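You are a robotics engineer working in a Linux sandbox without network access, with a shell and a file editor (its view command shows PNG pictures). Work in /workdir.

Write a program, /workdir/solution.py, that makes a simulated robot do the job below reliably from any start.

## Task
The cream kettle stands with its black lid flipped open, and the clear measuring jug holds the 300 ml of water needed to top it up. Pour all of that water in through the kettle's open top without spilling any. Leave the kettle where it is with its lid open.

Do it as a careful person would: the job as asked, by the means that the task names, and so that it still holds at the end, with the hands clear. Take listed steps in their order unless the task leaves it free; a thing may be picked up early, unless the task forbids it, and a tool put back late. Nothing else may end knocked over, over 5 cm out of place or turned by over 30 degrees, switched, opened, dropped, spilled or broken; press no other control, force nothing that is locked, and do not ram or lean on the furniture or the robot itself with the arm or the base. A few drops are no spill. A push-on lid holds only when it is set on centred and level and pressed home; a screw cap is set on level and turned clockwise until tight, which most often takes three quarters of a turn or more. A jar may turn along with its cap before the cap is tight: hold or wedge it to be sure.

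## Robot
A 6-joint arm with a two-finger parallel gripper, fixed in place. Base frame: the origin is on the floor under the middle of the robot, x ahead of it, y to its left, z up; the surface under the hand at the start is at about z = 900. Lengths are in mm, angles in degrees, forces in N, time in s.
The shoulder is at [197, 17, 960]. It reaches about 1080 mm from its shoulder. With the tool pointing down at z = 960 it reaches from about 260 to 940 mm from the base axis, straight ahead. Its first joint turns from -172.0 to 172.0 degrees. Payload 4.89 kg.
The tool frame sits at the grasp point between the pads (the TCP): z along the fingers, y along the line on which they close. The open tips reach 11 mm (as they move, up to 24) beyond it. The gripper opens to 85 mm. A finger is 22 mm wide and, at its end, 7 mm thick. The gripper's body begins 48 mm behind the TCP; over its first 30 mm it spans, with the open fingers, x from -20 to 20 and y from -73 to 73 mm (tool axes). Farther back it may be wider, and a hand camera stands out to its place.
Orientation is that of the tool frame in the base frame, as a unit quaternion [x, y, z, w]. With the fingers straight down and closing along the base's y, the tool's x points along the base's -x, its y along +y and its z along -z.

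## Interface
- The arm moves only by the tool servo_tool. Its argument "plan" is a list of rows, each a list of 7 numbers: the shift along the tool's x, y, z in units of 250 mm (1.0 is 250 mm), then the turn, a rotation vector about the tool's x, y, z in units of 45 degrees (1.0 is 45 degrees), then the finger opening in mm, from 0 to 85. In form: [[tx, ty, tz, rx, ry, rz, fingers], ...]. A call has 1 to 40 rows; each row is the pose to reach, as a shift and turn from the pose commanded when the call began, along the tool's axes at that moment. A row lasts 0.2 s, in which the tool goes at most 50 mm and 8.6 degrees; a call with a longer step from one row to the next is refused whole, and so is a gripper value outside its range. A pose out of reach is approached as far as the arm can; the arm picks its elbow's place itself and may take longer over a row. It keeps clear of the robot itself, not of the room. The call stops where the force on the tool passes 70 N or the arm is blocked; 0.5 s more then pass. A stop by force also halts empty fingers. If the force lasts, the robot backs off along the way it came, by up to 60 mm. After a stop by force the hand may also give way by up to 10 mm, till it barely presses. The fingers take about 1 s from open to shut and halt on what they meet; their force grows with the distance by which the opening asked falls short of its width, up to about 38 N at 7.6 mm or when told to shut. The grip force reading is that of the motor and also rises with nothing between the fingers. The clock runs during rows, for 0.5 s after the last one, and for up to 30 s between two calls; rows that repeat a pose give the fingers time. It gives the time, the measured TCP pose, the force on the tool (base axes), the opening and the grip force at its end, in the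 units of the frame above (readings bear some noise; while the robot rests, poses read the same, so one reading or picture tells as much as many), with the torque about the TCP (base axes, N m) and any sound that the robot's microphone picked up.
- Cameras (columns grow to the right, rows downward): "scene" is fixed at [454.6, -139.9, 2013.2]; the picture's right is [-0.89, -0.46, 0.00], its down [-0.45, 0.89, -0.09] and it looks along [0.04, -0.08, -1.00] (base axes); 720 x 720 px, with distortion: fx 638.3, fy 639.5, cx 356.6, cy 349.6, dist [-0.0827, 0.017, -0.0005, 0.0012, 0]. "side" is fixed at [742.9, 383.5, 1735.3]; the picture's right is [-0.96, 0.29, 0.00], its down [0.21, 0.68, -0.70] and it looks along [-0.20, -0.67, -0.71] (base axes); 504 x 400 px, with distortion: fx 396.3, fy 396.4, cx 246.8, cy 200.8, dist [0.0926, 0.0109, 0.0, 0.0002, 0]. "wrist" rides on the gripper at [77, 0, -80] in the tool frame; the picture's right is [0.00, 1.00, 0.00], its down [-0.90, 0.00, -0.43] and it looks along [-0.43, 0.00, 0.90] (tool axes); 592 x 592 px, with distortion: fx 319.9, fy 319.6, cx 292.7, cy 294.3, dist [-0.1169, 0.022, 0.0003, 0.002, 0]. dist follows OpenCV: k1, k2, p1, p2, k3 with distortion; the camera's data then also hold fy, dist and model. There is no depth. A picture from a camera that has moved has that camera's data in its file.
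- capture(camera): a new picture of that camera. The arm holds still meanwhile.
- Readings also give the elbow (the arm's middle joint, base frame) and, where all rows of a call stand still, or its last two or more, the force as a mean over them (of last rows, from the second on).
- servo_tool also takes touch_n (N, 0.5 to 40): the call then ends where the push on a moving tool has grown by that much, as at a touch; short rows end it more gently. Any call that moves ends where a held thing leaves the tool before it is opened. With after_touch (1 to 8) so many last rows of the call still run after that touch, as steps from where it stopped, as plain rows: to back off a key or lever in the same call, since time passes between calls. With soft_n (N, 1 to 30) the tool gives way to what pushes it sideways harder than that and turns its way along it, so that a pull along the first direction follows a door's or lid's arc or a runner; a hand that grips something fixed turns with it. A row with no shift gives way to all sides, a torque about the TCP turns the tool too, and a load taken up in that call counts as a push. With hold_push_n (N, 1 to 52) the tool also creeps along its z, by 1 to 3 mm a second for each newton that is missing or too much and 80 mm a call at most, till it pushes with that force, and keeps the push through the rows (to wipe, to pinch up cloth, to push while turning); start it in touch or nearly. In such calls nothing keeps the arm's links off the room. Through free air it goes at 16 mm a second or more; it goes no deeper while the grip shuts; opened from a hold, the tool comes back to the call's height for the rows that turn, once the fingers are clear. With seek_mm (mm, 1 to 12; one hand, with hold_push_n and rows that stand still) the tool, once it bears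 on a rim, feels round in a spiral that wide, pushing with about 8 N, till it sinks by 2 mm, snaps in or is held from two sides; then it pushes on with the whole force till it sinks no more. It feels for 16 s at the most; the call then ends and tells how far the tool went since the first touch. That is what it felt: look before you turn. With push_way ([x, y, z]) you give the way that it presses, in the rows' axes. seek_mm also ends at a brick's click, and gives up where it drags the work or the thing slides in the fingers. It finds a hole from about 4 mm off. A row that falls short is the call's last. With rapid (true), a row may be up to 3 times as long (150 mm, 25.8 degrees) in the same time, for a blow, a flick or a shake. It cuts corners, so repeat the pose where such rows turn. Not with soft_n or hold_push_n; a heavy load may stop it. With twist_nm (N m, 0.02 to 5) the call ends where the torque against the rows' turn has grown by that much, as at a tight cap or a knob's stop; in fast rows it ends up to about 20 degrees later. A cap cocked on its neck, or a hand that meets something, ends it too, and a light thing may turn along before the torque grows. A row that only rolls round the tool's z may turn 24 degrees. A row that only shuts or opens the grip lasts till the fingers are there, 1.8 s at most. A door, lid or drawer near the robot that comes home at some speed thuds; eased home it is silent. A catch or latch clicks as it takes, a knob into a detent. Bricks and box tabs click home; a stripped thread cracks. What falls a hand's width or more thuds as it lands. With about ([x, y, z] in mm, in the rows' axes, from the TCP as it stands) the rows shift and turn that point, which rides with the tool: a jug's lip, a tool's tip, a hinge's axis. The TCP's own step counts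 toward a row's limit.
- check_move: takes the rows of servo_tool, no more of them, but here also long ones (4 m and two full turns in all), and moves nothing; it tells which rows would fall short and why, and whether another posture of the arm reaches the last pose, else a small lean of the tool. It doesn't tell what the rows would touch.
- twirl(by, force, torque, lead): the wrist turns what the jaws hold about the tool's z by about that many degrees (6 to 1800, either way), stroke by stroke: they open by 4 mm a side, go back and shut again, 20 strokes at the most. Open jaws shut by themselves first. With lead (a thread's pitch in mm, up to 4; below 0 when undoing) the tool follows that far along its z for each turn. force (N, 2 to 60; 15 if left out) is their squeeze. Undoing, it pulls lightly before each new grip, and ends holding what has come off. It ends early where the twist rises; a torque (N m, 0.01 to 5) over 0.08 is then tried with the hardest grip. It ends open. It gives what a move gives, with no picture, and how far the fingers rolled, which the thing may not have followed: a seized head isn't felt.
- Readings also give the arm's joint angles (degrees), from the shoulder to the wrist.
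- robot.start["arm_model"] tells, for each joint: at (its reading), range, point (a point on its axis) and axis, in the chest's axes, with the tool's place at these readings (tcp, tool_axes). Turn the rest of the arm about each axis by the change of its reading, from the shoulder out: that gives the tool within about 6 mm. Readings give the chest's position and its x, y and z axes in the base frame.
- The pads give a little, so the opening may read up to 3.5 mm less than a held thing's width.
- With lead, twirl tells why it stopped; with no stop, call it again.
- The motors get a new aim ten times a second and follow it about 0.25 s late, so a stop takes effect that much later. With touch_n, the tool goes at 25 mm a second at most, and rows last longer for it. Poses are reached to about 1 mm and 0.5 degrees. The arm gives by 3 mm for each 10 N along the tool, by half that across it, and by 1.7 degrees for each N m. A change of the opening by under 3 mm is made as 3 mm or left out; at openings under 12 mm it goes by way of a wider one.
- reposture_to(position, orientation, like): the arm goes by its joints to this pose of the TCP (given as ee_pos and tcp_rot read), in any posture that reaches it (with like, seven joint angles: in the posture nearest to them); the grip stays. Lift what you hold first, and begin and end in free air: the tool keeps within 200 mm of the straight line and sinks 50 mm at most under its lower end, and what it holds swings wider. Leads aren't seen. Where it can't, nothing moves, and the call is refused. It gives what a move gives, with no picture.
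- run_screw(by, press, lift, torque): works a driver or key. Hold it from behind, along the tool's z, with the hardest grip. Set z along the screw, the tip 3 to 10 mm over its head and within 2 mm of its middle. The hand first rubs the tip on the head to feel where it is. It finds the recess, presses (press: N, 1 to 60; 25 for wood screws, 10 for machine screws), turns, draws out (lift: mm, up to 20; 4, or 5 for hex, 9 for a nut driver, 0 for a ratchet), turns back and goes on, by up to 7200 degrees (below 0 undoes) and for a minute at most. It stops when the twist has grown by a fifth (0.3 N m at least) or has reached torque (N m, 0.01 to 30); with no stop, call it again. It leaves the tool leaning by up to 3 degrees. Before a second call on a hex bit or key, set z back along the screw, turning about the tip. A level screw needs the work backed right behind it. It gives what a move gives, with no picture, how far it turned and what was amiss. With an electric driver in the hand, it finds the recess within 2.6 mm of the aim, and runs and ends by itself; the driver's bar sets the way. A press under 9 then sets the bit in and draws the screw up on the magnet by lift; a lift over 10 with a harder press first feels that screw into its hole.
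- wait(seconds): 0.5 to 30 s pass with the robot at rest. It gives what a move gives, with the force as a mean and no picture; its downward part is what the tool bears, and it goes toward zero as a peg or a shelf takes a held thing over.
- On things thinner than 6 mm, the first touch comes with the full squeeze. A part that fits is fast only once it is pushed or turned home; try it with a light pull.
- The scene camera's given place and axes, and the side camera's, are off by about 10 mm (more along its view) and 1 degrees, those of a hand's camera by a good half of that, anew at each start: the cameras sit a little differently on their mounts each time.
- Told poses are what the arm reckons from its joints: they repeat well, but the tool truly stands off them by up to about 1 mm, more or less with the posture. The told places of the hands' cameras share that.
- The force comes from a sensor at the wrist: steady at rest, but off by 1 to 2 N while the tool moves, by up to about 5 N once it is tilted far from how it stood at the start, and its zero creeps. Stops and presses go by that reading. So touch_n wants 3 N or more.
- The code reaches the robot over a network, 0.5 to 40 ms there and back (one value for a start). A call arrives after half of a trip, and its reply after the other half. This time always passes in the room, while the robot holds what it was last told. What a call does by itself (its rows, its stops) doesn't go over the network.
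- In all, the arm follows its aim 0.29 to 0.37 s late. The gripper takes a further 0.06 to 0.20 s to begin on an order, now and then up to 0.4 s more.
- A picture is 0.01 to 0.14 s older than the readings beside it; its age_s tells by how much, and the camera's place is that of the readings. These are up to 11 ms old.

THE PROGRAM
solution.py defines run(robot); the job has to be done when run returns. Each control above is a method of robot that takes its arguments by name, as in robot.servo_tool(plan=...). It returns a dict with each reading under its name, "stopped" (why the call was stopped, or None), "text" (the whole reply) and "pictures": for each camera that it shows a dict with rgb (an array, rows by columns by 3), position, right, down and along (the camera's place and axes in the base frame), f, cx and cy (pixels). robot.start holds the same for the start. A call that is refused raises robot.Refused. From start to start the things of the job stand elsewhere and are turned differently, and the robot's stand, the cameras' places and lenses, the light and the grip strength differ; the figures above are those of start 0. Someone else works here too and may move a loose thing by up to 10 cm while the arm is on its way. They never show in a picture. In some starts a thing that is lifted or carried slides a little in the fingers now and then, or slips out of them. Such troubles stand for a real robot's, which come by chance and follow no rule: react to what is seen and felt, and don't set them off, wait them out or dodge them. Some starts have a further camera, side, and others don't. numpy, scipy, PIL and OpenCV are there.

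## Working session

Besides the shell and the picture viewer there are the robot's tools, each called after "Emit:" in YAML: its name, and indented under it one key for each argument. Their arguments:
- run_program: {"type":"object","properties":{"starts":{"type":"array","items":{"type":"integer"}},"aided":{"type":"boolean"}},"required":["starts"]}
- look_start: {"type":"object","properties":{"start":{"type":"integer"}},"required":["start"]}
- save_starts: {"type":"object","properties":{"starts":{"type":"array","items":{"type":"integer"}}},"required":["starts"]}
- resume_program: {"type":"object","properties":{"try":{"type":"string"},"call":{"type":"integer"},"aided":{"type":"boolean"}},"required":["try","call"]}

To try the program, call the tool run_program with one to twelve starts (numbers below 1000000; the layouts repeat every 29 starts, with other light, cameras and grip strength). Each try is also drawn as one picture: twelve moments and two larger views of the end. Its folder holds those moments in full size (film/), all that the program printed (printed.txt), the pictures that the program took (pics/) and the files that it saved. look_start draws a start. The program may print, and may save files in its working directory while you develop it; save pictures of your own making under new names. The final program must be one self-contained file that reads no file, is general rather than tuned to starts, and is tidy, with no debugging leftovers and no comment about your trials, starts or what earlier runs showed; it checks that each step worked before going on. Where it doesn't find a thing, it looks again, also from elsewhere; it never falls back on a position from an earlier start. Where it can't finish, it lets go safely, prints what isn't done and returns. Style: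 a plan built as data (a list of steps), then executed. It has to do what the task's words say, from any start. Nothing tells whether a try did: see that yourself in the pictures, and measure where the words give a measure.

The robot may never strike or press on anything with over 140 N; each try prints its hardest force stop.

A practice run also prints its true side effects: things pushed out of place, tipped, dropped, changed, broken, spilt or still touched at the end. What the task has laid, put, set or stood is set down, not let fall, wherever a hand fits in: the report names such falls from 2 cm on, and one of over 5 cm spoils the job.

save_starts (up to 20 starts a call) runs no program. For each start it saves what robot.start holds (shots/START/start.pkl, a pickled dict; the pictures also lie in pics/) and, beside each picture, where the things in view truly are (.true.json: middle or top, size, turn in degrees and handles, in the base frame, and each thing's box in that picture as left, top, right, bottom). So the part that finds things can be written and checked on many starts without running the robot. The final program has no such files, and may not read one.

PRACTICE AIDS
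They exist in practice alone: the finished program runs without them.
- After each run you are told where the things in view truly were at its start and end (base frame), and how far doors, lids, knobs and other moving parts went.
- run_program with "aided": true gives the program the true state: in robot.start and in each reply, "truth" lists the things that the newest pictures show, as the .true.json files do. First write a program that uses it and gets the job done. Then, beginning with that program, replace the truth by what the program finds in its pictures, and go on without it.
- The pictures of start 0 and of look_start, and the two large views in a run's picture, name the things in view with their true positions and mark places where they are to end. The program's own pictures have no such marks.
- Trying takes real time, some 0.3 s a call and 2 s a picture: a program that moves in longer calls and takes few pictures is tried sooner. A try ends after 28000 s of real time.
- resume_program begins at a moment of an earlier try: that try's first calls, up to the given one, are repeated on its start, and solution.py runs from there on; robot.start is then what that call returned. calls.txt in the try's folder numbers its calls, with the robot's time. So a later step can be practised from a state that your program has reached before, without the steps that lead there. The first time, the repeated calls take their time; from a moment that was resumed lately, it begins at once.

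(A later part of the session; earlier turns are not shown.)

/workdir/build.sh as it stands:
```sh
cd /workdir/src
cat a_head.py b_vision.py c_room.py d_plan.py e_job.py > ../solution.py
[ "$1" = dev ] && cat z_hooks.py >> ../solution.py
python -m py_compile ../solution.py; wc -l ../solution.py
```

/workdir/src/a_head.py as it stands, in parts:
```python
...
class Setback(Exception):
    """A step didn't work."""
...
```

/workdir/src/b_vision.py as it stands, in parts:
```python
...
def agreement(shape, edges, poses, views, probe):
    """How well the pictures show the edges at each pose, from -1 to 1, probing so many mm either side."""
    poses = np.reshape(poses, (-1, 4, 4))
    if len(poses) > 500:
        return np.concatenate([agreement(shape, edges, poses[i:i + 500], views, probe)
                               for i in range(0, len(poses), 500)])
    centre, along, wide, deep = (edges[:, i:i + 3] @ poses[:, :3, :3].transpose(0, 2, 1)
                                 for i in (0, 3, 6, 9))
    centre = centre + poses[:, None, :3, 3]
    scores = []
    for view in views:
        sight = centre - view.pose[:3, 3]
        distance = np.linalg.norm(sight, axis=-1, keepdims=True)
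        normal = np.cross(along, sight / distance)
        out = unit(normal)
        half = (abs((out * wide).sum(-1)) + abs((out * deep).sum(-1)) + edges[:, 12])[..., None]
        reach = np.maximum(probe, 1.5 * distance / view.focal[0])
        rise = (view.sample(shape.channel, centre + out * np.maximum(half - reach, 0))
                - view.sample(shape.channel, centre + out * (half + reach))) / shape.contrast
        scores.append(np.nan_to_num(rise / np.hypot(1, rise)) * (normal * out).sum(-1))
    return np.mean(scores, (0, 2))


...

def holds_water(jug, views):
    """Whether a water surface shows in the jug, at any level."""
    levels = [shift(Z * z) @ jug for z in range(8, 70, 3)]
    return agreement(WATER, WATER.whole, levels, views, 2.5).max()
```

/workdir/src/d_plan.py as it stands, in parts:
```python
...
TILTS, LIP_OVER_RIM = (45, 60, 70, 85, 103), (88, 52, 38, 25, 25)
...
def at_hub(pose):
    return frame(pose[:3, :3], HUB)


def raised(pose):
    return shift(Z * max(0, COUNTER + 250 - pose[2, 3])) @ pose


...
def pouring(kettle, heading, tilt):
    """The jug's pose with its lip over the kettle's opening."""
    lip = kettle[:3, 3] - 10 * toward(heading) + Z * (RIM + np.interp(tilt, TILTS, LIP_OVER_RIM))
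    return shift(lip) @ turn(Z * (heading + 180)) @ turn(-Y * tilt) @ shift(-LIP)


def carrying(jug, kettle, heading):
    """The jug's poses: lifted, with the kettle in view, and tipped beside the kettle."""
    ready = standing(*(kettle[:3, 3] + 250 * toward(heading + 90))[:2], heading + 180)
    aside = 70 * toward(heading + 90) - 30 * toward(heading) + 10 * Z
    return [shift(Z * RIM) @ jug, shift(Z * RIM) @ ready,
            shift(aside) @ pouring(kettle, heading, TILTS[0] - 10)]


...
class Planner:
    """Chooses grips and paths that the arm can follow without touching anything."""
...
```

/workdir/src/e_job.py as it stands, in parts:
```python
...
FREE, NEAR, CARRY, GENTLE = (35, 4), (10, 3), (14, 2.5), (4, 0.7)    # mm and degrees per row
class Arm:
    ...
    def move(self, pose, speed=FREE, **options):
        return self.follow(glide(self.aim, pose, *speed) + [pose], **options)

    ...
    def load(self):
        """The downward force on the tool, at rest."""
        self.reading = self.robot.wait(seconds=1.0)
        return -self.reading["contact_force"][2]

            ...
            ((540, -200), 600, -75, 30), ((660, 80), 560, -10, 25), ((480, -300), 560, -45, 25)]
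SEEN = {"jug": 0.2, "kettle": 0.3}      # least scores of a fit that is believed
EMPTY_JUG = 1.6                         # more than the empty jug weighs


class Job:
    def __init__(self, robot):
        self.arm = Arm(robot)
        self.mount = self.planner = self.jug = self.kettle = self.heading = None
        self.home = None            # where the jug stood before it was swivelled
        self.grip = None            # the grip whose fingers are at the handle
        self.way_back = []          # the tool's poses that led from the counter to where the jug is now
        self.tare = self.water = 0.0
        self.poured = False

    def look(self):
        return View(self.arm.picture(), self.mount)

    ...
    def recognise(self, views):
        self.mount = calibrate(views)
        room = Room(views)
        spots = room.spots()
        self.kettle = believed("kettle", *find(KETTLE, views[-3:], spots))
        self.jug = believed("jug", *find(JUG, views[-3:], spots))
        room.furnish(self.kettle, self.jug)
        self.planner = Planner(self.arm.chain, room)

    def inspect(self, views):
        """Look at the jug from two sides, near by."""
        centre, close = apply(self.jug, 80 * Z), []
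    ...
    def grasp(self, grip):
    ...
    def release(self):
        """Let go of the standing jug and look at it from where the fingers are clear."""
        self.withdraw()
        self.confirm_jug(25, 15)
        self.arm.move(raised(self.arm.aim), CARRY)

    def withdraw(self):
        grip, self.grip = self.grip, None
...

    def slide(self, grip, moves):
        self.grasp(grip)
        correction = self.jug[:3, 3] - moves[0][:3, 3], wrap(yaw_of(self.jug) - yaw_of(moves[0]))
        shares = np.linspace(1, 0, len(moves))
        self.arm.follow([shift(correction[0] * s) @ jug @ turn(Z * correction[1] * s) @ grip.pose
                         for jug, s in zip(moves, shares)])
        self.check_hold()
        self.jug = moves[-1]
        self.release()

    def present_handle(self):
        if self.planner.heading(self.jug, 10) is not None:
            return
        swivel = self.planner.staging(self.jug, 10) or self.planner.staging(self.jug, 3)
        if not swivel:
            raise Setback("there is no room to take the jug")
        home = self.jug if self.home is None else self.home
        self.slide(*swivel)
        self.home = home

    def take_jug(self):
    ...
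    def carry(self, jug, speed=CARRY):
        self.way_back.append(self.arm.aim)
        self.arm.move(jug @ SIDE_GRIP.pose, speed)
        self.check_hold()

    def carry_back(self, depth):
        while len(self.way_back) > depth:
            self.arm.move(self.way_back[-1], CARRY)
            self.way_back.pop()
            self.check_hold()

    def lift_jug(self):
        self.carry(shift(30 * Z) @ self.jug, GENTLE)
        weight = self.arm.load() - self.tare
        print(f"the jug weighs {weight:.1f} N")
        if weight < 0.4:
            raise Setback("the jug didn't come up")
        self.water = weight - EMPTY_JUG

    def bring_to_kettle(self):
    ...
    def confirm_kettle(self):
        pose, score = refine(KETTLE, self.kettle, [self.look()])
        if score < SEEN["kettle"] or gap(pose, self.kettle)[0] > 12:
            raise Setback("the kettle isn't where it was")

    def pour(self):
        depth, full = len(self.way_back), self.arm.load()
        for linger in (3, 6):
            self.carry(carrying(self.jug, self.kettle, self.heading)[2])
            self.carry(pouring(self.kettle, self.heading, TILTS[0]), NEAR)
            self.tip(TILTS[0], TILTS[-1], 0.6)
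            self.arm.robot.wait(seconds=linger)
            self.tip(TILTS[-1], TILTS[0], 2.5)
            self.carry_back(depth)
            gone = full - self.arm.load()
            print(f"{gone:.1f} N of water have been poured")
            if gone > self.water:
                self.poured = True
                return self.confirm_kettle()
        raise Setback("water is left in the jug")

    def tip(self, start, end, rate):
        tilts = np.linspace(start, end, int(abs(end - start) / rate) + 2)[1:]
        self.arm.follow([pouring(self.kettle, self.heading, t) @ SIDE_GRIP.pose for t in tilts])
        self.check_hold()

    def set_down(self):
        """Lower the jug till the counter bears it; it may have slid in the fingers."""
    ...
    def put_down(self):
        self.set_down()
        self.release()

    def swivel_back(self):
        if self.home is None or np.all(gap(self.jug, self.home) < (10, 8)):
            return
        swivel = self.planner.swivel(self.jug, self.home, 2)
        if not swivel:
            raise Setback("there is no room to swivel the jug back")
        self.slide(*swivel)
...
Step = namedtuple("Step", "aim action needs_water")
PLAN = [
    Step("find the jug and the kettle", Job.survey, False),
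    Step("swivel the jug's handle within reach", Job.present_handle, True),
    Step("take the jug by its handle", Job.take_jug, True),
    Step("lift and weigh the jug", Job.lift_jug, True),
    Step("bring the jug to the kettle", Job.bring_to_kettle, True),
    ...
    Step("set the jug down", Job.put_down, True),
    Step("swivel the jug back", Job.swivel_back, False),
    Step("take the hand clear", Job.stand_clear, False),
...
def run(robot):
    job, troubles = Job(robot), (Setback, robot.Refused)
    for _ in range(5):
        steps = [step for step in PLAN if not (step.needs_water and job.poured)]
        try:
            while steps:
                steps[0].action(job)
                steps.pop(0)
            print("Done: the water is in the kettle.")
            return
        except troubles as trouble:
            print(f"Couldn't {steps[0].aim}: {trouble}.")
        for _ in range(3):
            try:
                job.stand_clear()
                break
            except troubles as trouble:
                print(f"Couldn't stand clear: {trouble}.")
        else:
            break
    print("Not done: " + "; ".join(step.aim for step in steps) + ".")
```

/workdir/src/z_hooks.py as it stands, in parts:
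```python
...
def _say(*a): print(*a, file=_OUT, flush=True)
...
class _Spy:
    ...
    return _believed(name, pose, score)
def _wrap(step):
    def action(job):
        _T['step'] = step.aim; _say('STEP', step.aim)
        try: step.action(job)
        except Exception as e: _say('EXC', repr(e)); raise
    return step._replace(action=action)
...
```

View /workdir/start0/pics/000_side.png

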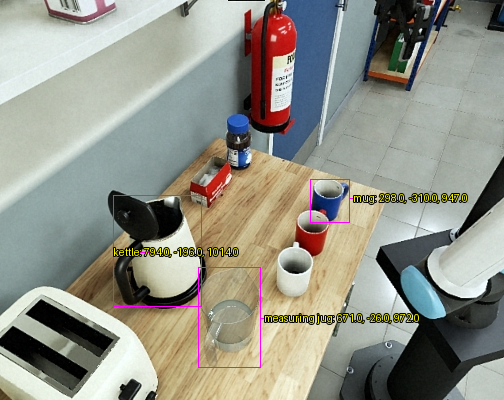

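```bash
cd /workdir && cat dev/w7.py dev/w8.py dev/w1.py dev/lg.py dev/base.py; cat runs/010_start1/trace.txt | cut -c1-260; ls runs/010_start1
```

```text
exec(open('w1.py').read().split("if __name__")[0])
import glob
rng=np.random.default_rng(0)
for r in sys.argv[1:]:
    L=pickle.load(open(f'../runs/{r}/log.pkl','rb'))
    for i,l in enumerate(L):
        for ch,p0,p,s,cam in l.get('fits',[])[:1]:
            if ch!='haze': continue
            v=View(l['pic']); m=np.linalg.inv(v.told)@cam; V=[View(x['pic'],m) for x in (L[i-1:i+1] if l['step'][:4]=='find' else [l])]
            G=tj(l['truth']); out=[]; t=time.time()
            for k in range(3):
                P,sc=refine(JUG,G@shift([*rng.uniform(-8,8,2),0])@turn(Z*rng.uniform(-8,8)),V); out.append(f'{err(P,G)} {sc:.2f}')
            far=[refine(JUG,G@shift(toward(rng.uniform(0,360))*d),V)[1] for d in (35,60,100)]
            print(i,l['step'][:6],*out,'far',np.round(far,2).tolist(),f'water {holds_water(P,V):.2f} {(time.time()-t)/6:.2f}s')
import sys,pickle,time,glob
src=open('/workdir/src/a_head.py').read()+open('/workdir/src/b_vision.py').read()
variants={
 'base':[],
 'bump4':[('rise / np.hypot(1, rise)','rise / np.hypot(1, rise) / (1 + (rise / 5) ** 4)')],
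 'bump3':[('rise / np.hypot(1, rise)','rise / np.hypot(1, rise) / (1 + (rise / 4) ** 2)')],
 'c.025':[('rise / np.hypot(1, rise)','rise / np.hypot(1, rise) / (1 + (rise / 8) ** 4)'),('"haze", 0.04','"haze", 0.025')],
 'body':[('rise / np.hypot(1, rise)','rise / np.hypot(1, rise) / (1 + (rise / 5) ** 4)'),('Y, 8.5, 3, 3)])','Y, 8.5, 3, 3), band(curve([(0,0,10),(0,0,120)],14),Y,0,rounding=np.linspace(51.5,58,14))])')],
 'rim1.5':[('rise / np.hypot(1, rise)','rise / np.hypot(1, rise) / (1 + (rise / 5) ** 4)'),('Y, 8.5, 3, 3)])','Y, 8, 2.5, 3)])')],
}
logs={r:pickle.load(open(f'../runs/{r}/log.pkl','rb')) for r in sys.argv[1:]}
for name,reps in variants.items():
    s=src
    for a,b in reps: assert a in s; s=s.replace(a,b)
    exec(s); np.set_printoptions(precision=2,suppress=True,linewidth=200)
    rng=np.random.default_rng(0); res={}
    for r,L in logs.items():
        for i,l in enumerate(L):
            for ch,p0,p,sc,cam in l.get('fits',[])[:1]:
                if ch!='haze': continue
                v=View(l['pic']); m=np.linalg.inv(v.told)@cam; kind='find' if l['step'][:4]=='find' else 'top' if l['tool'][2,2]<-.9 else 'side'
                V=[View(x['pic'],m) for x in (L[i-1:i+1] if kind=='find' else [l])]
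                j=l['truth']['measuring jug']; c=np.array(j['centre'])-14.3*toward(j['yaw']); G=standing(c[0],c[1],j['yaw'])
                P,sc=refine(JUG,G@shift([*rng.uniform(-5,5,2),0]),V); e=apply(np.linalg.inv(G)@P,[95,0,0])-[95,0,0]
                far=max(search(JUG,G@shift(toward(rng.uniform(0,360))*d),V,1.5,3,[-3,0,3])[1] for d in (15,25,35,50,70,100))
                res.setdefault(kind,[]).append([e[0],e[1],sc,far])
    print(name)
    for k,v in res.items(): v=np.array(v); print('  ',k,len(v),'handle err mean',v[:,:2].mean(0),'max',abs(v[:,:2]).max(0),'score min/mean',v[:,2].min().round(2),v[:,2].mean().round(2),'far max/mean',v[:,3].max().round(2),v[:,3].mean().round(2))
import sys,pickle,time
exec(open('/workdir/src/a_head.py').read()+open('/workdir/src/b_vision.py').read())
np.set_printoptions(precision=1,suppress=True,linewidth=200)
D=pickle.load(open('/tmp/D.pkl','rb'))
def tj(T): j=T['measuring jug']; c=np.array(j['centre'])-14.3*toward(j['yaw']); return standing(c[0],c[1],j['yaw'])
def tk(T): c=np.array(T['kettle']['centre'])-31.5*toward(45); return standing(c[0],c[1],45)
def err(P,G): m,r=step_between(G,P); return np.r_[m[:2],r[2]]
if __name__=='__main__':
  spots=np.mgrid[250:1050:4.,-600:200:4.].reshape(2,-1).T
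  for s,d in D.items():
    V=[View(p) for p in d['raw']]; m=calibrate(V[:3]); t=time.time()
    J,sj=find(JUG,V[:3],spots); K,sk=find(KETTLE,V[:3],spots); t=time.time()-t
    m=calibrate(V); J2,sj2=refine(JUG,J,V[3:6]); K2,sk2=refine(KETTLE,K,V[6:])
    print(s,f'{t:.1f}s',err(J,tj(d['truth'])),f'{sj:.2f}',err(J2,tj(d['truth'])),f'{sj2:.2f} K',err(K,tk(d['truth'])),f'{sk:.2f}',err(K2,tk(d['truth'])),f'{sk2:.2f}')
# usage: lg.py run idx... -> /tmp/a.png with the fitted outline drawn
import sys,pickle
exec(open('/workdir/src/a_head.py').read()+open('/workdir/src/b_vision.py').read())
ims=[]
for a in sys.argv[1:]:
    r,idx=a.split(':'); L=pickle.load(open(f'/workdir/runs/{r}/log.pkl','rb'))
    for i in map(int,idx.split(',')):
        l=L[i]; v=View(l['pic']); im=np.ascontiguousarray(l['pic']['rgb'][...,::-1])
        h=np.nan_to_num(v.haze); h=np.dstack([np.clip((h-np.median(h[v.wood]))*600+60,0,255).astype(np.uint8)]*3)
        for ch,p0,p,s,cam in l.get('fits',[])[:1]:
            v.pose=cam
            for q in v.pixels(apply(p,(JUG if ch=='haze' else KETTLE).whole[::2,:3])): cv2.circle(im,tuple(np.round(q).astype(int)),1,(0,0,255),-1)
        cv2.putText(im,f'{r} {i}',(5,585),0,.6,(0,255,255),1); ims+=[im,h]
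while len(ims)%4: ims.append(ims[0]*0)
cv2.imwrite('/tmp/a.png',cv2.resize(np.vstack([np.hstack(ims[i:i+4]) for i in range(0,len(ims),4)]),None,fx=.75,fy=.75,interpolation=cv2.INTER_AREA))
import numpy as np, pickle
from scipy.spatial.transform import Rotation as Ro
Z=np.array([0,0,1.])
def unit(v): v=np.asarray(v,float); return v/np.linalg.norm(v)
def rot(axis,deg): return Ro.from_rotvec(unit(axis)*np.radians(deg)).as_matrix()
def az(d): return np.array([np.cos(np.radians(d)),np.sin(np.radians(d)),0])
def T(R,p): M=np.eye(4); M[:3,:3]=R; M[:3,3]=p; return M
def meas(r): return T(Ro.from_quat(r['tcp_rot']).as_matrix(),r['ee_pos'])
def brief(r): return f"t{r['time']} p{r['ee_pos']} F{r['contact_force']} M{r['torque']} w{r['width']} g{r['gripper_force']} q{r['joint angles']} stop={r['stopped']}"
class Arm:
    def __init__(s,robot):
        s.r=robot; s.last=robot.start; s.cmd=meas(robot.start); s.grip=85; s.log=[]
    def rows(s,poses,**kw):
        i=0
        while i<len(poses):
            rows=[];inv=np.linalg.inv(s.cmd)
            for M in poses[i:i+40]:
                D=inv@M; rv=Ro.from_matrix(D[:3,:3]).as_rotvec(degrees=True)
                if np.linalg.norm(rv)>150: break
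                rows.append([*map(float,D[:3,3]/250),*map(float,rv/45),float(s.grip)])
            i+=len(rows)
            s.last=s.r.servo_tool(plan=rows,**kw)
            s.cmd=poses[i-1]
            if s.last['stopped']:
                s.cmd=meas(s.last); print('STOP',s.last['text']); break
        return s.last
    def line(s,A,B,v=40,w=7,ease=False):
        rv=Ro.from_matrix(A[:3,:3].T@B[:3,:3]).as_rotvec()
        n=max(1,int(np.ceil(max(np.linalg.norm(B[:3,3]-A[:3,3])/v,np.degrees(np.linalg.norm(rv))/w)*(1.6 if ease else 1))))
        ts=np.arange(1,n+1)/n
        if ease: ts=(1-np.cos(np.pi*ts))/2
        return [T(A[:3,:3]@Ro.from_rotvec(rv*t).as_matrix(),A[:3,3]*(1-t)+B[:3,3]*t) for t in ts]
    def go(s,B,v=40,w=7,ease=False,**kw):
        return s.rows(s.line(s.cmd,B,v,w,ease)+[B],**kw)
    def fingers(s,w,n=3):
        s.grip=w; return s.rows([s.cmd]*n)
    def shot(s,name,cam='wrist'):
        r=s.r.capture(camera=cam); p=r['pictures'][cam]
        s.log.append(dict(name=name,cam=cam,pic=p,tool=meas(r) if 'tcp_rot' in r else meas(s.last),truth=r.get('truth'),width=s.last['width']))
        return r
    def save(s): pickle.dump(s.log,open('log.pkl','wb'))
def thing(r,name): return [x for x in r['truth'] if x['name']==name][0]
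def view(target,dist,heading,lean,off=12):
    # camera looks at target along a direction leaning by lean from straight down toward heading
    h=az(heading); d=-Z*np.cos(np.radians(lean))+h*np.sin(np.radians(lean))
    y=np.cross(Z,h)
    a=lean-off
    z=-Z*np.cos(np.radians(a))+h*np.sin(np.radians(a))
    R=np.c_[np.cross(y,z),y,z]
    return T(R,np.array(target)-d*dist-R@[77,0,-80])
STEP find the jug and the kettle
  1 servo18 t4.3 p[430.4, 60.2, 1299.9] F[-0.1, -0.1, -1.3] M[0.02, -0.04, -0.01] w85.3 q[-12. -14.  78.  64.  90. -12.] jug [569.0, -23.0, 972.0] y139.0 t0 intool [-77.6 -31.2 319.9] 
  2 repos0 t5.8 p[429.8, 60.2, 1299.7] F[-0.2, 0.6, -1.2] M[-0.02, -0.08, -0.04] w85.3 q[-20. -24.  89.  77.  79. -43.] jug [569.0, -23.0, 972.0] y139.0 t0 intool [ 32.4 -60.  323.5] 
  3 servo12 t8.9 p[452.3, -159.1, 1373.4] F[-0.3, 0.7, -1.1] M[-0.06, -0.05, -0.03] w85.3 q[-50.  -9.  65.  60.  74. -74.] jug [569.0, -23.0, 972.0] y139.0 t0 intool [-15.7 144.7 414.8] 
  5 servo18 t13.2 p[475.0, -117.3, 1361.0] F[0.1, 0.6, -0.1] M[-0.07, -0.02, -0.02] w85.3 q[-35.  -6.  64.  63.  88. -20.] jug [569.0, -23.0, 972.0] y139.0 t0 intool [ 46.4 148.4 378.8] 
  7 servo14 t16.8 p[489.2, 50.6, 1374.7] F[0.2, 1.4, -0.8] M[-0.24, -0.01, -0.04] w85.3 q[ -6.  -8.  67.  71. 100.  38.] jug [569.0, -23.0, 972.0] y139.0 t0 intool [ 78.5  -3.6 387.9] 
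  found kettle 0.71 [ 700.8 -218.6] 44 err [-0.9  0.5 -0.8]
  found jug 0.44 [581.2 -32.9] 140 err [-1.4 -0.6  1.3]
  9 servo19 t26.4 p[581.5, 12.4, 1248.3] F[-0.2, 1.3, -0.8] M[-0.21, -0.04, 0.0] w85.3 q[ -9.   4.  71.  76. 100.  81.] jug [569.0, -23.0, 972.0] y139.0 t0 intool [ 62.1 -72.6 261.8] 
  11 servo40 t35.1 p[541.7, -49.0, 1247.9] F[-0.4, 1.1, -1.3] M[-0.12, -0.07, -0.05] w85.3 q[-26.  -7.  84.  83.  83. -46.] jug [569.0, -23.0, 972.0] y139.0 t0 intool [ 51.   85.1 263. ] 
  12 servo7 t37.2 p[540.6, -51.9, 1247.9] F[0.7, 0.6, -0.7] M[-0.07, 0.09, -0.02] w85.3 q[-26.  -7.  83.  83.  82. -51.] jug [569.0, -23.0, 972.0] y139.0 t0 intool [ 42.1  87.5 264.5] 
  fit haze 2 score 0.55 moved [ 0.5  0.2 -0.7] err [-0.9 -0.3  0.6]
  found jug 0.55 [580.7 -32.7] 140 err [-0.9 -0.3  0.6]
  found kettle 0.70 [ 700.2 -218.4] 44 err [-1.1  1.  -1.1]
STEP swivel the jug's handle within reach
  14 servo9 t42.3 p[430.0, 60.1, 1300.3] F[0.6, 0.0, -1.0] M[0.01, 0.04, -0.01] w46.4 q[-16. -20.  85.  72.  83. -41.] jug [569.0, -23.0, 972.0] y139.0 t0 intool [ -0.9 -60.8 325.5] 
  15 repos0 t44.6 p[430.4, 59.8, 1299.6] F[0.5, 0.5, -0.8] M[-0.05, 0.06, 0.0] w46.4 q[-12. -14.  78.  64.  90.  29.] jug [569.0, -23.0, 972.0] y139.0 t0 intool [-79.9  26.4 319.4] 
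  16 servo9 t47.0 p[512.1, 24.8, 1150.7] F[0.0, 0.5, -0.8] M[-0.07, -0.02, 0.01] w46.4 q[-14.  -8.  96.  88.  90.  26.] jug [569.0, -23.0, 972.0] y139.0 t0 intool [  6.2   0.4 170.7] 
  17 servo2 t48.1 p[512.0, 25.0, 1148.6] F[0.3, 0.0, -1.5] M[0.0, 0.02, -0.01] w46.4 q[-14.  -8.  97.  89.  90.  26.] jug [569.0, -23.0, 972.0] y139.0 t0 intool [  6.    0.3 168.6] 
  fit haze 1 score 0.38 moved [-0.3 -0.7  0.2] err [-1.2 -1.   0.7]
  19 wait0 t49.7 p[512.0, 25.0, 1148.6] F[0.4, 0.1, -1.2] M[-0.02, 0.04, 0.0] w46.4 q[-14.  -8.  97.  89.  90.  26.] jug [569.0, -23.0, 972.0] y139.0 t0 intool [  6.    0.3 168.6] 
  20 servo16 t53.6 p[512.4, 25.0, 1058.4] F[0.8, 0.2, -0.7] M[-0.02, 0.1, 0.01] w46.4 q[-14.  -7. 109. 102.  90.  26.] jug [569.0, -23.0, 972.0] y139.0 t0 intool [ 6.1  0.1 78.4] 
  21 servo9 t56.7 p[512.6, 24.9, 1008.3] F[0.0, 0.8, -0.2] M[-0.1, -0.02, 0.0] w46.4 q[-14.  -5. 115. 110.  90.  26.] jug [569.0, -23.0, 972.0] y139.0 t0 intool [ 6.2  0.1 28.3] 
  22 servo5 t59.2 p[512.5, 24.9, 1008.3] F[-0.4, 1.2, 0.1] M[-0.14, -0.01, 0.01] w22.1 q[-14.  -5. 115. 110.  90.  26.] jug [569.0, -23.0, 973.0] y139.0 t0 intool [ 6.1  0.2 28.3] 
  23 servo40 t67.9 p[491.1, 28.7, 1008.3] F[0.7, 0.5, -0.6] M[0.07, -0.06, -0.06] w22.1 q[-14.  -8. 118. 110.  90. -13.] jug [565.0, 26.0, 973.0] y177.0 t0 intool [ 6.2  0.2 28.3] 
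  24 servo22 t73.0 p[516.1, -35.7, 1008.3] F[-0.4, 0.7, -1.3] M[-0.24, -0.19, -0.08] w22.1 q[-22.  -4. 114. 110.  90. -65.] jug [571.0, 14.0, 973.0] y-137.0 t0 intool [ 5.9 -0.3 28.3] 
  25 servo5 t75.0 p[516.1, -35.7, 1008.3] F[-0.8, 0.8, -1.3] M[-0.11, -0.13, -0.01] w46.4 q[-22.  -4. 114. 110.  90. -65.] jug [571.0, 14.0, 972.0] y-137.0 t0 intool [ 5.9 -0.3 28.3] 
  26 servo23 t80.3 p[515.5, -35.1, 1148.9] F[-0.1, 0.1, -1.7] M[-0.01, 0.0, -0.02] w46.4 q[-22.  -8.  96.  89.  90. -65.] jug [571.0, 14.0, 972.0] y-137.0 t0 intool [  5.9  -1.1 168.9] 
  fit haze 1 score 0.34 moved [ 0.2  2.5 -1.3] err [-1.7 -0.6 -0.3]
  28 servo2 t81.5 p[515.2, -35.0, 1151.1] F[0.1, 0.2, -1.3] M[-0.02, 0.02, -0.01] w46.4 q[-22.  -8.  96.  88.  90. -65.] jug [571.0, 14.0, 972.0] y-137.0 t0 intool [  5.8  -1.4 171.1] 
STEP take the jug by its handle
  29 servo10 t84.2 p[429.6, 60.0, 1299.8] F[1.0, 0.3, -1.2] M[-0.02, 0.14, -0.02] w24.4 q[-12. -14.  78.  64.  90. -56.] jug [571.0, 14.0, 972.0] y-137.0 t0 intool [   9.7 -129.2  319.8] 
  30 repos0 t90.0 p[429.6, 60.1, 1299.9] F[0.7, 2.9, -2.8] M[-0.49, -0.19, -0.3] w24.4 q[  21.   -5.   84.  -55. -151.   41.] jug [571.0, 14.0, 972.0] y-137.0 t0 intool [-256.4    8.2  230.9] 
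  31 servo9 t92.4 p[460.0, 17.1, 1150.3] F[1.3, 2.2, -1.2] M[-0.33, -0.01, -0.27] w24.4 q[  11.   -7.  107.  -25. -143.   29.] jug [571.0, 14.0, 972.0] y-137.0 t0 intool [-133.4    0.8  131. ] 
  32 servo22 t99.2 p[460.2, 17.1, 1020.8] F[0.8, 2.2, -1.4] M[-0.33, -0.07, -0.23] w24.4 q[  11.   -1.  121.   -4. -143.   29.] jug [571.0, 14.0, 972.0] y-137.0 t0 intool [-11.7   0.7  86.4] 
  fit haze 1 score 0.43 moved [0.1 1.8 0.8] err [-1.6  1.1  0.4]
  34 wait0 t100.8 p[460.2, 17.1, 1020.8] F[0.7, 2.4, -1.8] M[-0.37, -0.12, -0.24] w24.4 q[  11.   -1.  121.   -4. -143.   29.] jug [571.0, 14.0, 972.0] y-137.0 t0 intool [-11.7   0.7  86.4] 
  35 servo5 t102.5 p[474.1, 0.6, 1013.7] F[0.2, 2.7, -1.7] M[-0.41, -0.13, -0.21] w24.4 q[   7.   -1.  122.   -1. -139.   25.] jug [571.0, 14.0, 972.0] y-137.0 t0 intool [-12.6   0.1  63.7] 
  36 servo9 t105.6 p[506.7, -33.9, 996.1] F[0.3, 2.6, -1.0] M[-0.33, -0.06, -0.2] w24.4 q[  -0.    2.  122.    6. -133.   20.] jug [571.0, 14.0, 972.0] y-137.0 t0 intool [-12.3   0.3  13.1] 
  37 servo5 t107.7 p[506.7, -33.8, 996.6] F[0.8, 2.4, 0.8] M[-0.04, -0.49, -0.31] w10.1 q[  -0.    1.  122.    6. -132.   20.] jug [572.0, 15.0, 973.0] y-137.0 t0 intool [-13.   -0.1  12.7] 
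STEP lift and weigh the jug
  38 servo13 t110.9 p[506.8, -33.1, 1026.0] F[0.6, 2.2, -6.1] M[-0.6, 0.22, -0.23] w9.7 q[  -0.   -1.  120.    1. -133.   20.] jug [571.0, 15.0, 998.0] y-137.0 t3 intool [-13.3   0.1  13.2] 
  39 wait0 t112.5 p[506.8, -33.0, 1026.0] F[0.2, 2.4, -6.3] M[-0.62, 0.19, -0.21] w9.7 q[  -0.   -1.  120.    1. -133.   20.] jug [571.0, 15.0, 998.0] y-137.0 t3 intool [-13.3   0.2  13.3] 
STEP bring the jug to the kettle
  40 servo22 t117.5 p[506.9, -33.6, 1208.2] F[-0.1, 2.8, -6.0] M[-0.62, 0.2, -0.21] w9.7 q[  -0.   -8.   98.  -27. -133.   20.] jug [571.0, 14.0, 1181.0] y-137.0 t3 intool [-12.5   0.7  13.2] 
  41 servo14 t121.0 p[440.6, -118.9, 1208.8] F[0.7, 2.9, -5.9] M[-0.61, 0.24, -0.3] w10.1 q[ -30.  -26.  110.  -27. -100.    4.] jug [500.0, -65.0, 1181.0] y-132.0 t3 intool [-13.   -0.5  13.4] 
  fit dark 1 score 0.54 moved [ 3.4 -0.2 -0.2] err [ 2.2  0.7 -1.3]
STEP pour the water into the kettle
  43 wait0 t122.6 p[440.7, -118.9, 1208.7] F[0.9, 2.8, -6.0] M[-0.61, 0.24, -0.31] w10.1 q[ -30.  -26.  110.  -27. -100.    4.] jug [500.0, -65.0, 1181.0] y-132.0 t3 intool [-12.9  -0.4  13.3] 
  44 servo26 t128.5 p[505.1, -319.2, 1267.7] F[1.1, 3.2, -6.7] M[-0.6, 0.05, -0.32] w10.1 q[-48.  -8.  90. -24. -95. -35.] jug [544.0, -288.0, 1199.0] y-132.0 t38 intool [-12.9   0.1  13.6] 
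  45 servo15 t132.1 p[585.9, -332.5, 1285.1] F[0.4, 2.9, -6.3] M[-0.5, 0.03, -0.22] w9.7 q[ -38.    4.   77.  -23. -107.  -42.] jug [617.0, -311.0, 1209.0] y-132.0 t48 intool [-12.7   0.7  13.2] 
  46 servo40 t140.8 p[617.2, -297.3, 1290.8] F[0.9, 2.4, -5.8] M[-0.43, -0.16, -0.19] w9.7 q[ -29.    7.   78.  -14. -121.  -66.] jug [626.0, -301.0, 1207.0] y-133.0 t71 intool [-12.7   0.1  13. ] 
  47 servo40 t149.5 p[659.9, -247.4, 1305.9] F[1.1, 2.6, -4.3] M[-0.39, -0.24, -0.25] w9.7 q[ -20.   10.   77.   -2. -131.  -94.] jug [646.0, -276.0, 1228.0] y57.0 t95 intool [-12.8   0.2  13.1] 
  48 servo17 t153.6 p[680.2, -224.8, 1310.2] F[1.4, 2.4, -4.1] M[-0.32, -0.27, -0.22] w9.7 q[ -17.   11.   77.    4. -134. -107.] jug [658.0, -264.0, 1238.0] y51.0 t105 intool [-12.4   0.1  13.2] 
  49 wait0 t157.1 p[680.3, -224.8, 1310.0] F[1.2, 2.6, -4.1] M[-0.32, -0.27, -0.22] w9.7 q[ -17.   11.   77.    4. -134. -107.] jug [658.0, -264.0, 1238.0] y51.0 t105 intool [-12.5   0.3  13.2] 
  50 servo24 t162.6 p[585.4, -332.8, 1284.9] F[1.4, 2.8, -3.0] M[-0.39, 0.0, -0.32] w9.7 q[ -38.    4.   77.  -23. -107.  -43.] jug [616.0, -310.0, 1209.0] y-132.0 t47 intool [-12.1   0.5  13.2] 
  51 servo11 t165.4 p[504.9, -318.5, 1268.1] F[0.8, 1.9, -3.1] M[-0.38, -0.02, -0.19] w9.7 q[-47.  -8.  90. -24. -95. -35.] jug [544.0, -287.0, 1200.0] y-132.0 t37 intool [-12.3   0.1  13.3] 
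  52 servo26 t171.3 p[440.6, -118.5, 1208.5] F[1.0, 1.9, -2.9] M[-0.36, 0.02, -0.22] w9.7 q[ -31.  -26.  110.  -27. -100.    4.] jug [500.0, -64.0, 1181.0] y-132.0 t3 intool [-12.6  -0.1  13.6] 
  53 wait0 t172.8 p[440.6, -118.5, 1208.5] F[0.6, 2.0, -2.6] M[-0.35, 0.03, -0.2] w9.7 q[ -31.  -26.  110.  -27. -100.    4.] jug [500.0, -64.0, 1181.0] y-132.0 t3 intool [-12.6  -0.1  13.6] 
  fit dark 1 score 0.54 moved [2.5 0.1 0.2] err [ 1.3  1.1 -0.8]
STEP set the jug down
  55 servo14 t176.4 p[506.7, -33.3, 1208.1] F[0.1, 2.7, -3.1] M[-0.46, -0.01, -0.19] w9.7 q[  -0.   -7.   98.  -28. -133.   20.] jug [571.0, 15.0, 1181.0] y-137.0 t2 intool [-12.4   0.   12.9] 
  56 servo22 t181.5 p[506.5, -33.7, 1026.7] F[0.8, 2.9, -2.0] M[-0.36, 0.14, -0.28] w9.7 q[  -0.   -1.  120.    0. -133.   20.] jug [571.0, 15.0, 999.0] y-137.0 t2 intool [-12.8   0.3  13.6] 
  57 wait0 t183.0 p[506.5, -33.7, 1026.7] F[0.9, 2.8, -2.0] M[-0.36, 0.14, -0.27] w9.7 q[  -0.   -1.  120.    0. -133.   20.] jug [571.0, 15.0, 1000.0] y-137.0 t2 intool [-12.8   0.3  13.6] 
  58 servo25 t187.1 p[506.1, -33.9, 999.6] F[1.0, 2.7, -1.1] M[-0.2, -0.12, -0.2] w9.7 q[  -0.    1.  122.    5. -132.   20.] jug [571.0, 15.0, 974.0] y-137.0 t1 intool [-12.7   0.   13.7] stopped in row 18: the force on the tool changed by as much as was aske
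  59 wait0 t188.6 p[506.1, -33.7, 1000.1] F[0.9, 2.8, -0.8] M[-0.21, -0.24, -0.25] w9.7 q[  -0.    1.  122.    6. -133.   20.] jug [571.0, 15.0, 974.0] y-137.0 t2 intool [-12.5  -0.6  12.9] 
  60 servo9 t190.0 p[506.0, -33.6, 999.1] F[1.6, 3.1, -1.7] M[-0.29, -0.06, -0.33] w9.7 q[  -0.    1.  122.    6. -133.   20.] jug [571.0, 15.0, 974.0] y-137.0 t1 intool [-12.4  -0.5  13. ] stopped in row 5: the force on the tool changed by as much as was aske
  61 wait0 t191.6 p[505.8, -33.8, 999.4] F[0.0, 2.6, 1.1] M[-0.14, -0.31, -0.28] w9.7 q[  -1.    1.  122.    6. -132.   20.] jug [570.0, 15.0, 974.0] y-137.0 t1 intool [-12.7  -0.8  13.1] 
  62 servo5 t194.5 p[505.8, -33.8, 999.3] F[0.8, 2.3, -1.6] M[-0.36, -0.08, -0.24] w23.5 q[  -1.    1.  122.    6. -132.   20.] jug [570.0, 15.0, 972.0] y-137.0 t0 intool [-15.6  -0.   13.5] 
  63 servo12 t197.6 p[461.3, 14.0, 1022.9] F[0.1, 1.9, -1.9] M[-0.34, -0.15, -0.13] w23.5 q[  10.   -2.  122.   -3. -142.   27.] jug [570.0, 15.0, 972.0] y-137.0 t0 intool [-15.8   0.   82.9] 
  fit haze 1 score 0.42 moved [ 0.1 -1.7  0.8] err [-1.6  0.9  1.2]
  65 servo16 t201.5 p[463.0, 15.0, 1150.0] F[0.9, 3.0, -2.3] M[-0.46, -0.15, -0.31] w23.5 q[  10.   -8.  107.  -24. -142.   27.] jug [570.0, 15.0, 972.0] y-137.0 t0 intool [-135.5    0.9  125.5] 
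STEP swivel the jug back
  66 servo9 t204.1 p[434.3, 62.4, 1300.1] F[1.1, 2.1, -2.3] M[-0.4, -0.14, -0.25] w45.6 q[  21.   -4.   84.  -54. -150.   39.] jug [570.0, 15.0, 972.0] y-137.0 t0 intool [-257.9   11.1  228. ] 
  67 repos0 t210.2 p[429.6, 60.2, 1299.9] F[-0.3, 0.5, -1.0] M[-0.06, -0.06, -0.02] w45.6 q[-12. -14.  78.  64.  90. -56.] jug [570.0, 15.0, 972.0] y-137.0 t0 intool [  10.5 -127.3  320.1] 
  68 servo10 t212.8 p[518.2, -37.2, 1149.6] F[-0.6, 0.9, -0.1] M[-0.14, -0.1, 0.01] w45.6 q[-22.  -7.  96.  89.  90. -66.] jug [570.0, 15.0, 972.0] y-137.0 t0 intool [  6.3   4.  169.6] 
  69 servo2 t213.9 p[518.4, -37.0, 1148.0] F[0.2, 0.5, -0.2] M[-0.06, 0.03, 0.01] w45.6 q[-22.  -7.  96.  89.  90. -66.] jug [570.0, 15.0, 972.0] y-137.0 t0 intool [  6.6   4.  168. ] 
  fit haze 1 score 0.43 moved [-0.4  0.2 -2.1] err [-2.   1.1 -0.9]
  71 wait0 t215.5 p[518.4, -37.0, 1148.1] F[0.3, 0.6, 0.0] M[-0.09, 0.05, 0.02] w45.6 q[-22.  -7.  96.  89.  90. -66.] jug [570.0, 15.0, 972.0] y-137.0 t0 intool [  6.6   4.  168.1] 
  72 servo16 t219.4 p[516.5, -35.3, 1058.1] F[0.0, 0.9, -0.8] M[-0.12, 0.0, 0.01] w45.6 q[-21.  -6. 108. 102.  90. -64.] jug [570.0, 15.0, 972.0] y-137.0 t0 intool [ 6.3  0.7 78.1] 
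  73 servo9 t222.5 p[516.1, -35.0, 1008.3] F[-0.7, 1.0, -0.5] M[-0.14, -0.12, 0.02] w45.6 q[-21.  -4. 114. 110.  90. -64.] jug [570.0, 15.0, 972.0] y-137.0 t0 intool [ 6.4  0.4 28.3] 
  74 servo5 t224.8 p[516.1, -35.0, 1008.4] F[-0.5, 1.0, -0.5] M[-0.16, -0.15, -0.02] w22.1 q[-21.  -4. 114. 110.  90. -64.] jug [570.0, 15.0, 973.0] y-137.0 t0 intool [ 7.1 -0.4 28.4] 
  75 servo40 t233.4 p[513.8, 83.8, 1007.8] F[-0.7, 0.0, -1.3] M[0.04, -0.01, -0.02] w22.1 q[ -6.  -4. 114. 110.  90.  34.] jug [571.0, 37.0, 973.0] y141.0 t1 intool [ 7.1 -0.5 28.8] 
  76 servo22 t238.5 p[512.9, 26.3, 1008.3] F[0.0, 1.0, -0.4] M[-0.02, 0.12, 0.02] w22.1 q[-14.  -5. 114. 109.  90.  26.] jug [569.0, -20.0, 973.0] y140.0 t0 intool [ 7.3 -0.3 28.4] 
  77 servo5 t240.8 p[512.1, 25.8, 1008.2] F[0.5, 0.8, -0.9] M[-0.11, 0.08, 0.0] w46.4 q[-14.  -5. 115. 110.  90.  26.] jug [569.0, -21.0, 972.0] y141.0 t0 intool [ 6.6 -0.2 28.2] 
  78 servo23 t246.1 p[512.4, 25.8, 1147.9] F[-0.3, 1.4, -1.0] M[-0.18, -0.05, -0.04] w46.4 q[-14.  -8.  97.  89.  90.  26.] jug [569.0, -21.0, 972.0] y141.0 t0 intool [  6.7  -0.6 167.9] 
  fit haze 1 score 0.41 moved [ 0.6 -2.2  0.5] err [-1.7 -0.5 -1. ]
  80 servo2 t247.2 p[512.5, 25.7, 1149.9] F[-0.5, 0.4, -0.9] M[-0.05, -0.08, -0.03] w46.4 q[-14.  -8.  96.  88.  90.  26.] jug [569.0, -21.0, 972.0] y141.0 t0 intool [  6.9  -0.6 169.9] 
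STEP take the hand clear
  81 servo2 t248.3 p[512.5, 25.7, 1149.9] F[-0.8, 0.5, -1.2] M[-0.05, -0.12, -0.03] w46.4 q[-14.  -8.  96.  88.  90.  26.] jug [569.0, -21.0, 972.0] y141.0 t0 intool [  6.9  -0.6 169.9] 
  82 servo9 t250.8 p[430.5, 59.4, 1300.0] F[0.5, 0.1, -1.6] M[0.02, 0.05, -0.01] w46.4 q[-12. -14.  78.  64.  90.  28.] jug [569.0, -21.0, 972.0] y141.0 t0 intool [-77.6  26.5 320. ] 
calls.txt
film
film.png
log.pkl
pics
printed.txt
solution.py
trace.txt
```

```bash
cd /workdir && python - <<'E'
import re
p='src/b_vision.py'; s=open(p).read()
s=s.replace("""        scores.append(np.nan_to_num(rise / np.hypot(1, rise)) * (normal * out).sum(-1))
""","""        # A step much larger than the shape's contrast is the edge of something else.
        vote = rise / np.hypot(1, rise) / (1 + (rise / 5) ** 4)
        scores.append(np.nan_to_num(vote) * (normal * out).sum(-1))
""")
open(p,'w').write(s)
E
ls /tmp/D.pkl && cd dev && python w1.py && python w7.py 010_start1 010_start6
```

```text
/tmp/D.pkl
0 5.7s [ 0.5 -1.9  1. ] 0.23 [-0.6 -2.7  0.5] 0.34 K [-2.4 -0.8 -0.5] 0.50 [-1.  -0.8 -1. ] 0.51
11 5.4s [-0.9 -0.6 -1. ] 0.30 [-0.9 -0.  -0.5] 0.37 K [-2.  1. -1.] 0.52 [-1.9  1.7 -1. ] 0.53
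13 5.5s [-2.3  0.7  1. ] 0.28 [-3.8  1.4 -1. ] 0.33 K [ 1.1  4.4 -0.5] 0.48 [ 0.7  6.8 -2. ] 0.50
15 5.4s [-4.  -1.1 -0.5] 0.28 [-2.1  1.1 -1.5] 0.35 K [ 0.4  0.  -1. ] 0.52 [ 0.7 -0.3 -0.5] 0.53
2 5.6s [ 0.8  3.1 -1.5] 0.19 [-1.1  2.7 -1.5] 0.36 K [-0.3  0.7  0. ] 0.41 [ 0.7 -0.3 -0.5] 0.53
20 5.5s [-1.1  0.4 -0. ] 0.23 [-1.4  0.2  0.5] 0.32 K [-2.9  2.4 -1. ] 0.40 [-1.9  1.4 -1. ] 0.52
22 5.6s [ 2.3  1.6 -1.5] 0.25 [ 0.9 -0.7  0.5] 0.30 K [-0.6  3.3 -1. ] 0.53 [-0.5  1.1 -0.5] 0.48
25 5.5s [-3.7 -1.4  1. ] 0.24 [-3.4  1.4  0.5] 0.33 K [-1.   3.4 -1. ] 0.37 [ 0.1  2.3 -0.5] 0.53
26 5.4s [ 0.7 -0.1 -0.5] 0.24 [ 0.1  1.7 -1.5] 0.34 K [-0.7  1.1 -0.5] 0.46 [-0.3 -0.7 -0.5] 0.51
27 5.6s [-0.9  3.4 -1.5] 0.25 [-2.1  0.8  0.5] 0.30 K [-2.7  1.1 -1. ] 0.52 [-1.3  1.7 -2. ] 0.51
5 5.5s [-0.  -3.3  1. ] 0.23 [-1.4  1.8 -1.5] 0.31 K [0.1 3.1 0. ] 0.40 [ 0.5  2.1 -1. ] 0.52
6 5.8s [-0.1 -0.3 -0.5] 0.29 [-1.3 -2.   0.5] 0.30 K [-1.7  4.1 -1.5] 0.46 [-2.   1.6 -0.5] 0.48
4 find t [-1.1 -0.5  0.7] 0.36 [-1.2 -0.4  0.6] 0.36 [-0.8 -0.4  0.7] 0.36 far [0.06, 0.07, 0.09] water 0.61 0.31s
5 swivel [-2.6 -0.6  0.2] 0.22 [-3.1 -0.9  0.2] 0.21 [-1.5 -1.1  0.5] 0.21 far [0.1, 0.13, 0.09] water 0.62 0.15s
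6 swivel [-2.2 -0.9 -0. ] 0.22 [-1.9 -0.9 -0.1] 0.22 [-2.  -0.7 -0.3] 0.22 far [0.08, 0.19, 0.1] water 0.65 0.16s
7 take t [-1.3  1.2 -0.1] 0.31 [-1.1  0.9  0.1] 0.31 [-1.2  0.7  0.3] 0.31 far [0.11, 0.17, 0.08] water 0.53 0.16s
10 set th [-1.2  0.3  1.1] 0.31 [-1.1  0.5  0.9] 0.31 [-1.3  0.3  1.2] 0.31 far [0.15, 0.18, 0.1] water 0.17 0.16s
11 swivel [-2.   1.1 -1. ] 0.25 [-2.   1.2 -0.7] 0.25 [-2.2  1.1 -0.7] 0.25 far [0.09, 0.12, 0.09] water 0.25 0.17s
12 swivel [-1.5 -0.4 -1. ] 0.25 [-1.9 -0.4 -1.1] 0.25 [-1.4 -1.2 -0.9] 0.25 far [0.12, 0.13, 0.09] water 0.29 0.17s
4 find t [-1.1 -0.8 -0.6] 0.29 [-1.3 -0.8  6.2] 0.26 [-1.4 -0.7 -0.8] 0.29 far [0.08, 0.12, 0.09] water 0.65 0.29s
5 swivel [-0.7 -1.6  0.7] 0.44 [-0.5 -1.7  0.7] 0.44 [-0.8 -1.7  0.8] 0.44 far [0.15, 0.07, 0.14] water 0.86 0.15s
6 swivel [-0.8 -1.6  0.3] 0.44 [-0.7 -1.5  0.3] 0.45 [-0.6 -1.4  0.4] 0.45 far [0.11, 0.07, 0.13] water 0.86 0.16s
7 take t [-0.   0.7  1. ] 0.29 [0.1 0.5 1.4] 0.29 [0.1 0.8 1. ] 0.29 far [0.18, 0.1, 0.06] water 0.48 0.16s
13 find t [ 0.2 -0.6 -0.4] 0.37 [ 0.2 -0.5 -0.5] 0.37 [ 0.2 -0.4 -0.7] 0.37 far [0.1, 0.09, 0.09] water 0.19 0.29s
14 take t [ 0.2 -0.5 -0.3] 0.29 [ 0.2 -0.3 -0.2] 0.29 [ 0.2 -0.3 -0.2] 0.29 far [0.13, 0.16, 0.1] water 0.14 0.15s
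20 find t [-0.1 -1.  -0.7] 0.32 [-0.1 -1.2 -0.6] 0.32 [ 0.1 -1.1 -0.6] 0.32 far [0.11, 0.05, 0.08] water 0.17 0.29s
21 take t [0.4 2.7 0.5] 0.28 [ 0.3  2.7 -1.1] 0.29 [ 0.1  3.  -1.3] 0.29 far [0.09, 0.09, 0.05] water 0.16 0.18s
27 find t [-1.2 -0.1 -1.2] 0.26 [-1.  -0.5 -0.8] 0.26 [-1.1 -0.1 -1.5] 0.26 far [0.06, 0.07, 0.07] water 0.19 0.31s
28 take t [-0.2  0.9  0.7] 0.29 [-0.4  0.6  1.4] 0.29 [-0.4  0.3  1.6] 0.29 far [0.18, 0.11, 0.08] water 0.15 0.16s
31 set th [0.1 1.1 2.9] 0.27 [0.1 0.8 2.9] 0.27 [0.  0.7 3. ] 0.27 far [0.14, 0.07, 0.15] water 0.19 0.16s
```

```bash
cd /workdir && python - <<'E'
p='src/e_job.py'; s=open(p).read()
def rep(a,b):
    global s
    assert s.count(a)==1,(s.count(a),a); s=s.replace(a,b)
rep('''SEEN = {"jug": 0.2, "kettle": 0.3}      # least scores of a fit that is believed
EMPTY_JUG = 1.6                         # more than the empty jug weighs
''','''SEEN = {"jug": 0.14, "kettle": 0.25, "water": 0.38}     # least scores of a fit that is believed
''')
rep('''        self.tare = self.water = 0.0
        self.poured = False
''','''        self.tare = 0.0
        self.tipped = self.empty = False
''')
rep('''        self.planner = Planner(self.arm.chain, room)

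    def confirm_jug''','''        self.planner = Planner(self.arm.chain, room)
        self.empty = self.tipped and water_score(self.jug, close or views) < SEEN["water"]

    def confirm_jug''')
rep('''        self.grasp(grip)
        correction''','''        self.grasp(grip)
        if self.home is None:
            self.home = self.jug
        correction''')
rep('''        home = self.jug if self.home is None else self.home
        self.slide(*swivel)
        self.home = home
''','''        self.slide(*swivel)
''')
rep('''        weight = self.arm.load() - self.tare
        print(f"the jug weighs {weight:.1f} N")
        if weight < 0.4:
            raise Setback("the jug didn't come up")
        self.water = weight - EMPTY_JUG
''','''        if self.arm.load() - self.tare < 1.5:
            raise Setback("the jug didn't come up")
''')
a=s.index('    def pour(self):'); b=s.index('    def tip(self')
s=s[:a]+'''    def pour(self):
        depth, full = len(self.way_back), self.arm.load()
        self.carry(carrying(self.jug, self.kettle, self.heading)[2])
        self.carry(pouring(self.kettle, self.heading, TILTS[0]), NEAR)
        self.tipped = True
        self.tip(TILTS[0], TILTS[-1], 0.6)
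        self.arm.robot.wait(seconds=4)
        self.tip(TILTS[-1], TILTS[0], 2.5)
        self.carry_back(depth)
        if full - self.arm.load() < 1:
            raise Setback("the jug is no lighter")
        self.confirm_kettle()

'''+s[b:]
rep('''        self.confirm_jug(25, 15)
        self.arm.move(raised(self.arm.aim), CARRY)
''','''        self.confirm_jug(25, 15)
''')
rep('''        self.jug = moves[-1]
        self.release()
''','''        self.jug = moves[-1]
        self.release()
        self.rise()
''')
rep('''    def slide(self, grip, moves):''','''    def rise(self):
        self.arm.move(raised(self.arm.aim), CARRY)

    def slide(self, grip, moves):''')
rep('''        self.set_down()
        self.release()
''','''        self.set_down()
        self.release()

    def confirm_empty(self):
        self.empty = water_score(self.jug, [self.look()]) < SEEN["water"]
        if not self.empty:
            raise Setback("water is left in it")
        self.rise()
''')
rep('''        self.arm.move(raised(self.arm.aim), CARRY)
        self.arm.move(at_hub(self.arm.aim))
''','''        self.rise()
        self.arm.move(at_hub(self.arm.aim))
''')
rep('''    Step("swivel the jug back"''','''    Step("see that the jug is empty", Job.confirm_empty, True),
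    Step("swivel the jug back"''')
rep('''        steps = [step for step in PLAN if not (step.needs_water and job.poured)]
        try:
            while steps:
                steps[0].action(job)
                steps.pop(0)
''','''        steps = list(PLAN)
        try:
            while steps:
                if not (steps[0].needs_water and job.empty):
                    steps[0].action(job)
                steps.pop(0)
''')
open(p,'w').write(s)
p='src/b_vision.py'; s=open(p).read()
rep('''def holds_water(jug, views):
    """Whether a water surface shows in the jug, at any level."""''','''def water_score(jug, views):
    """How well the pictures show a water surface in the jug, at any level."""''')
open(p,'w').write(s)
p='src/z_hooks.py'; s=open(p).read()
rep('''def _wrap(step):''','''_ws = water_score
def water_score(jug, views):
    s = _ws(jug, views); _say('  water', len(views), f'{s:.2f}'); return s
def _wrap(step):''')
open(p,'w').write(s)
E
sed -i 's/holds_water/water_score/' dev/w7.py; sh build.sh dev; rm -rf __pycache__
```

```text
938 ../solution.py
```

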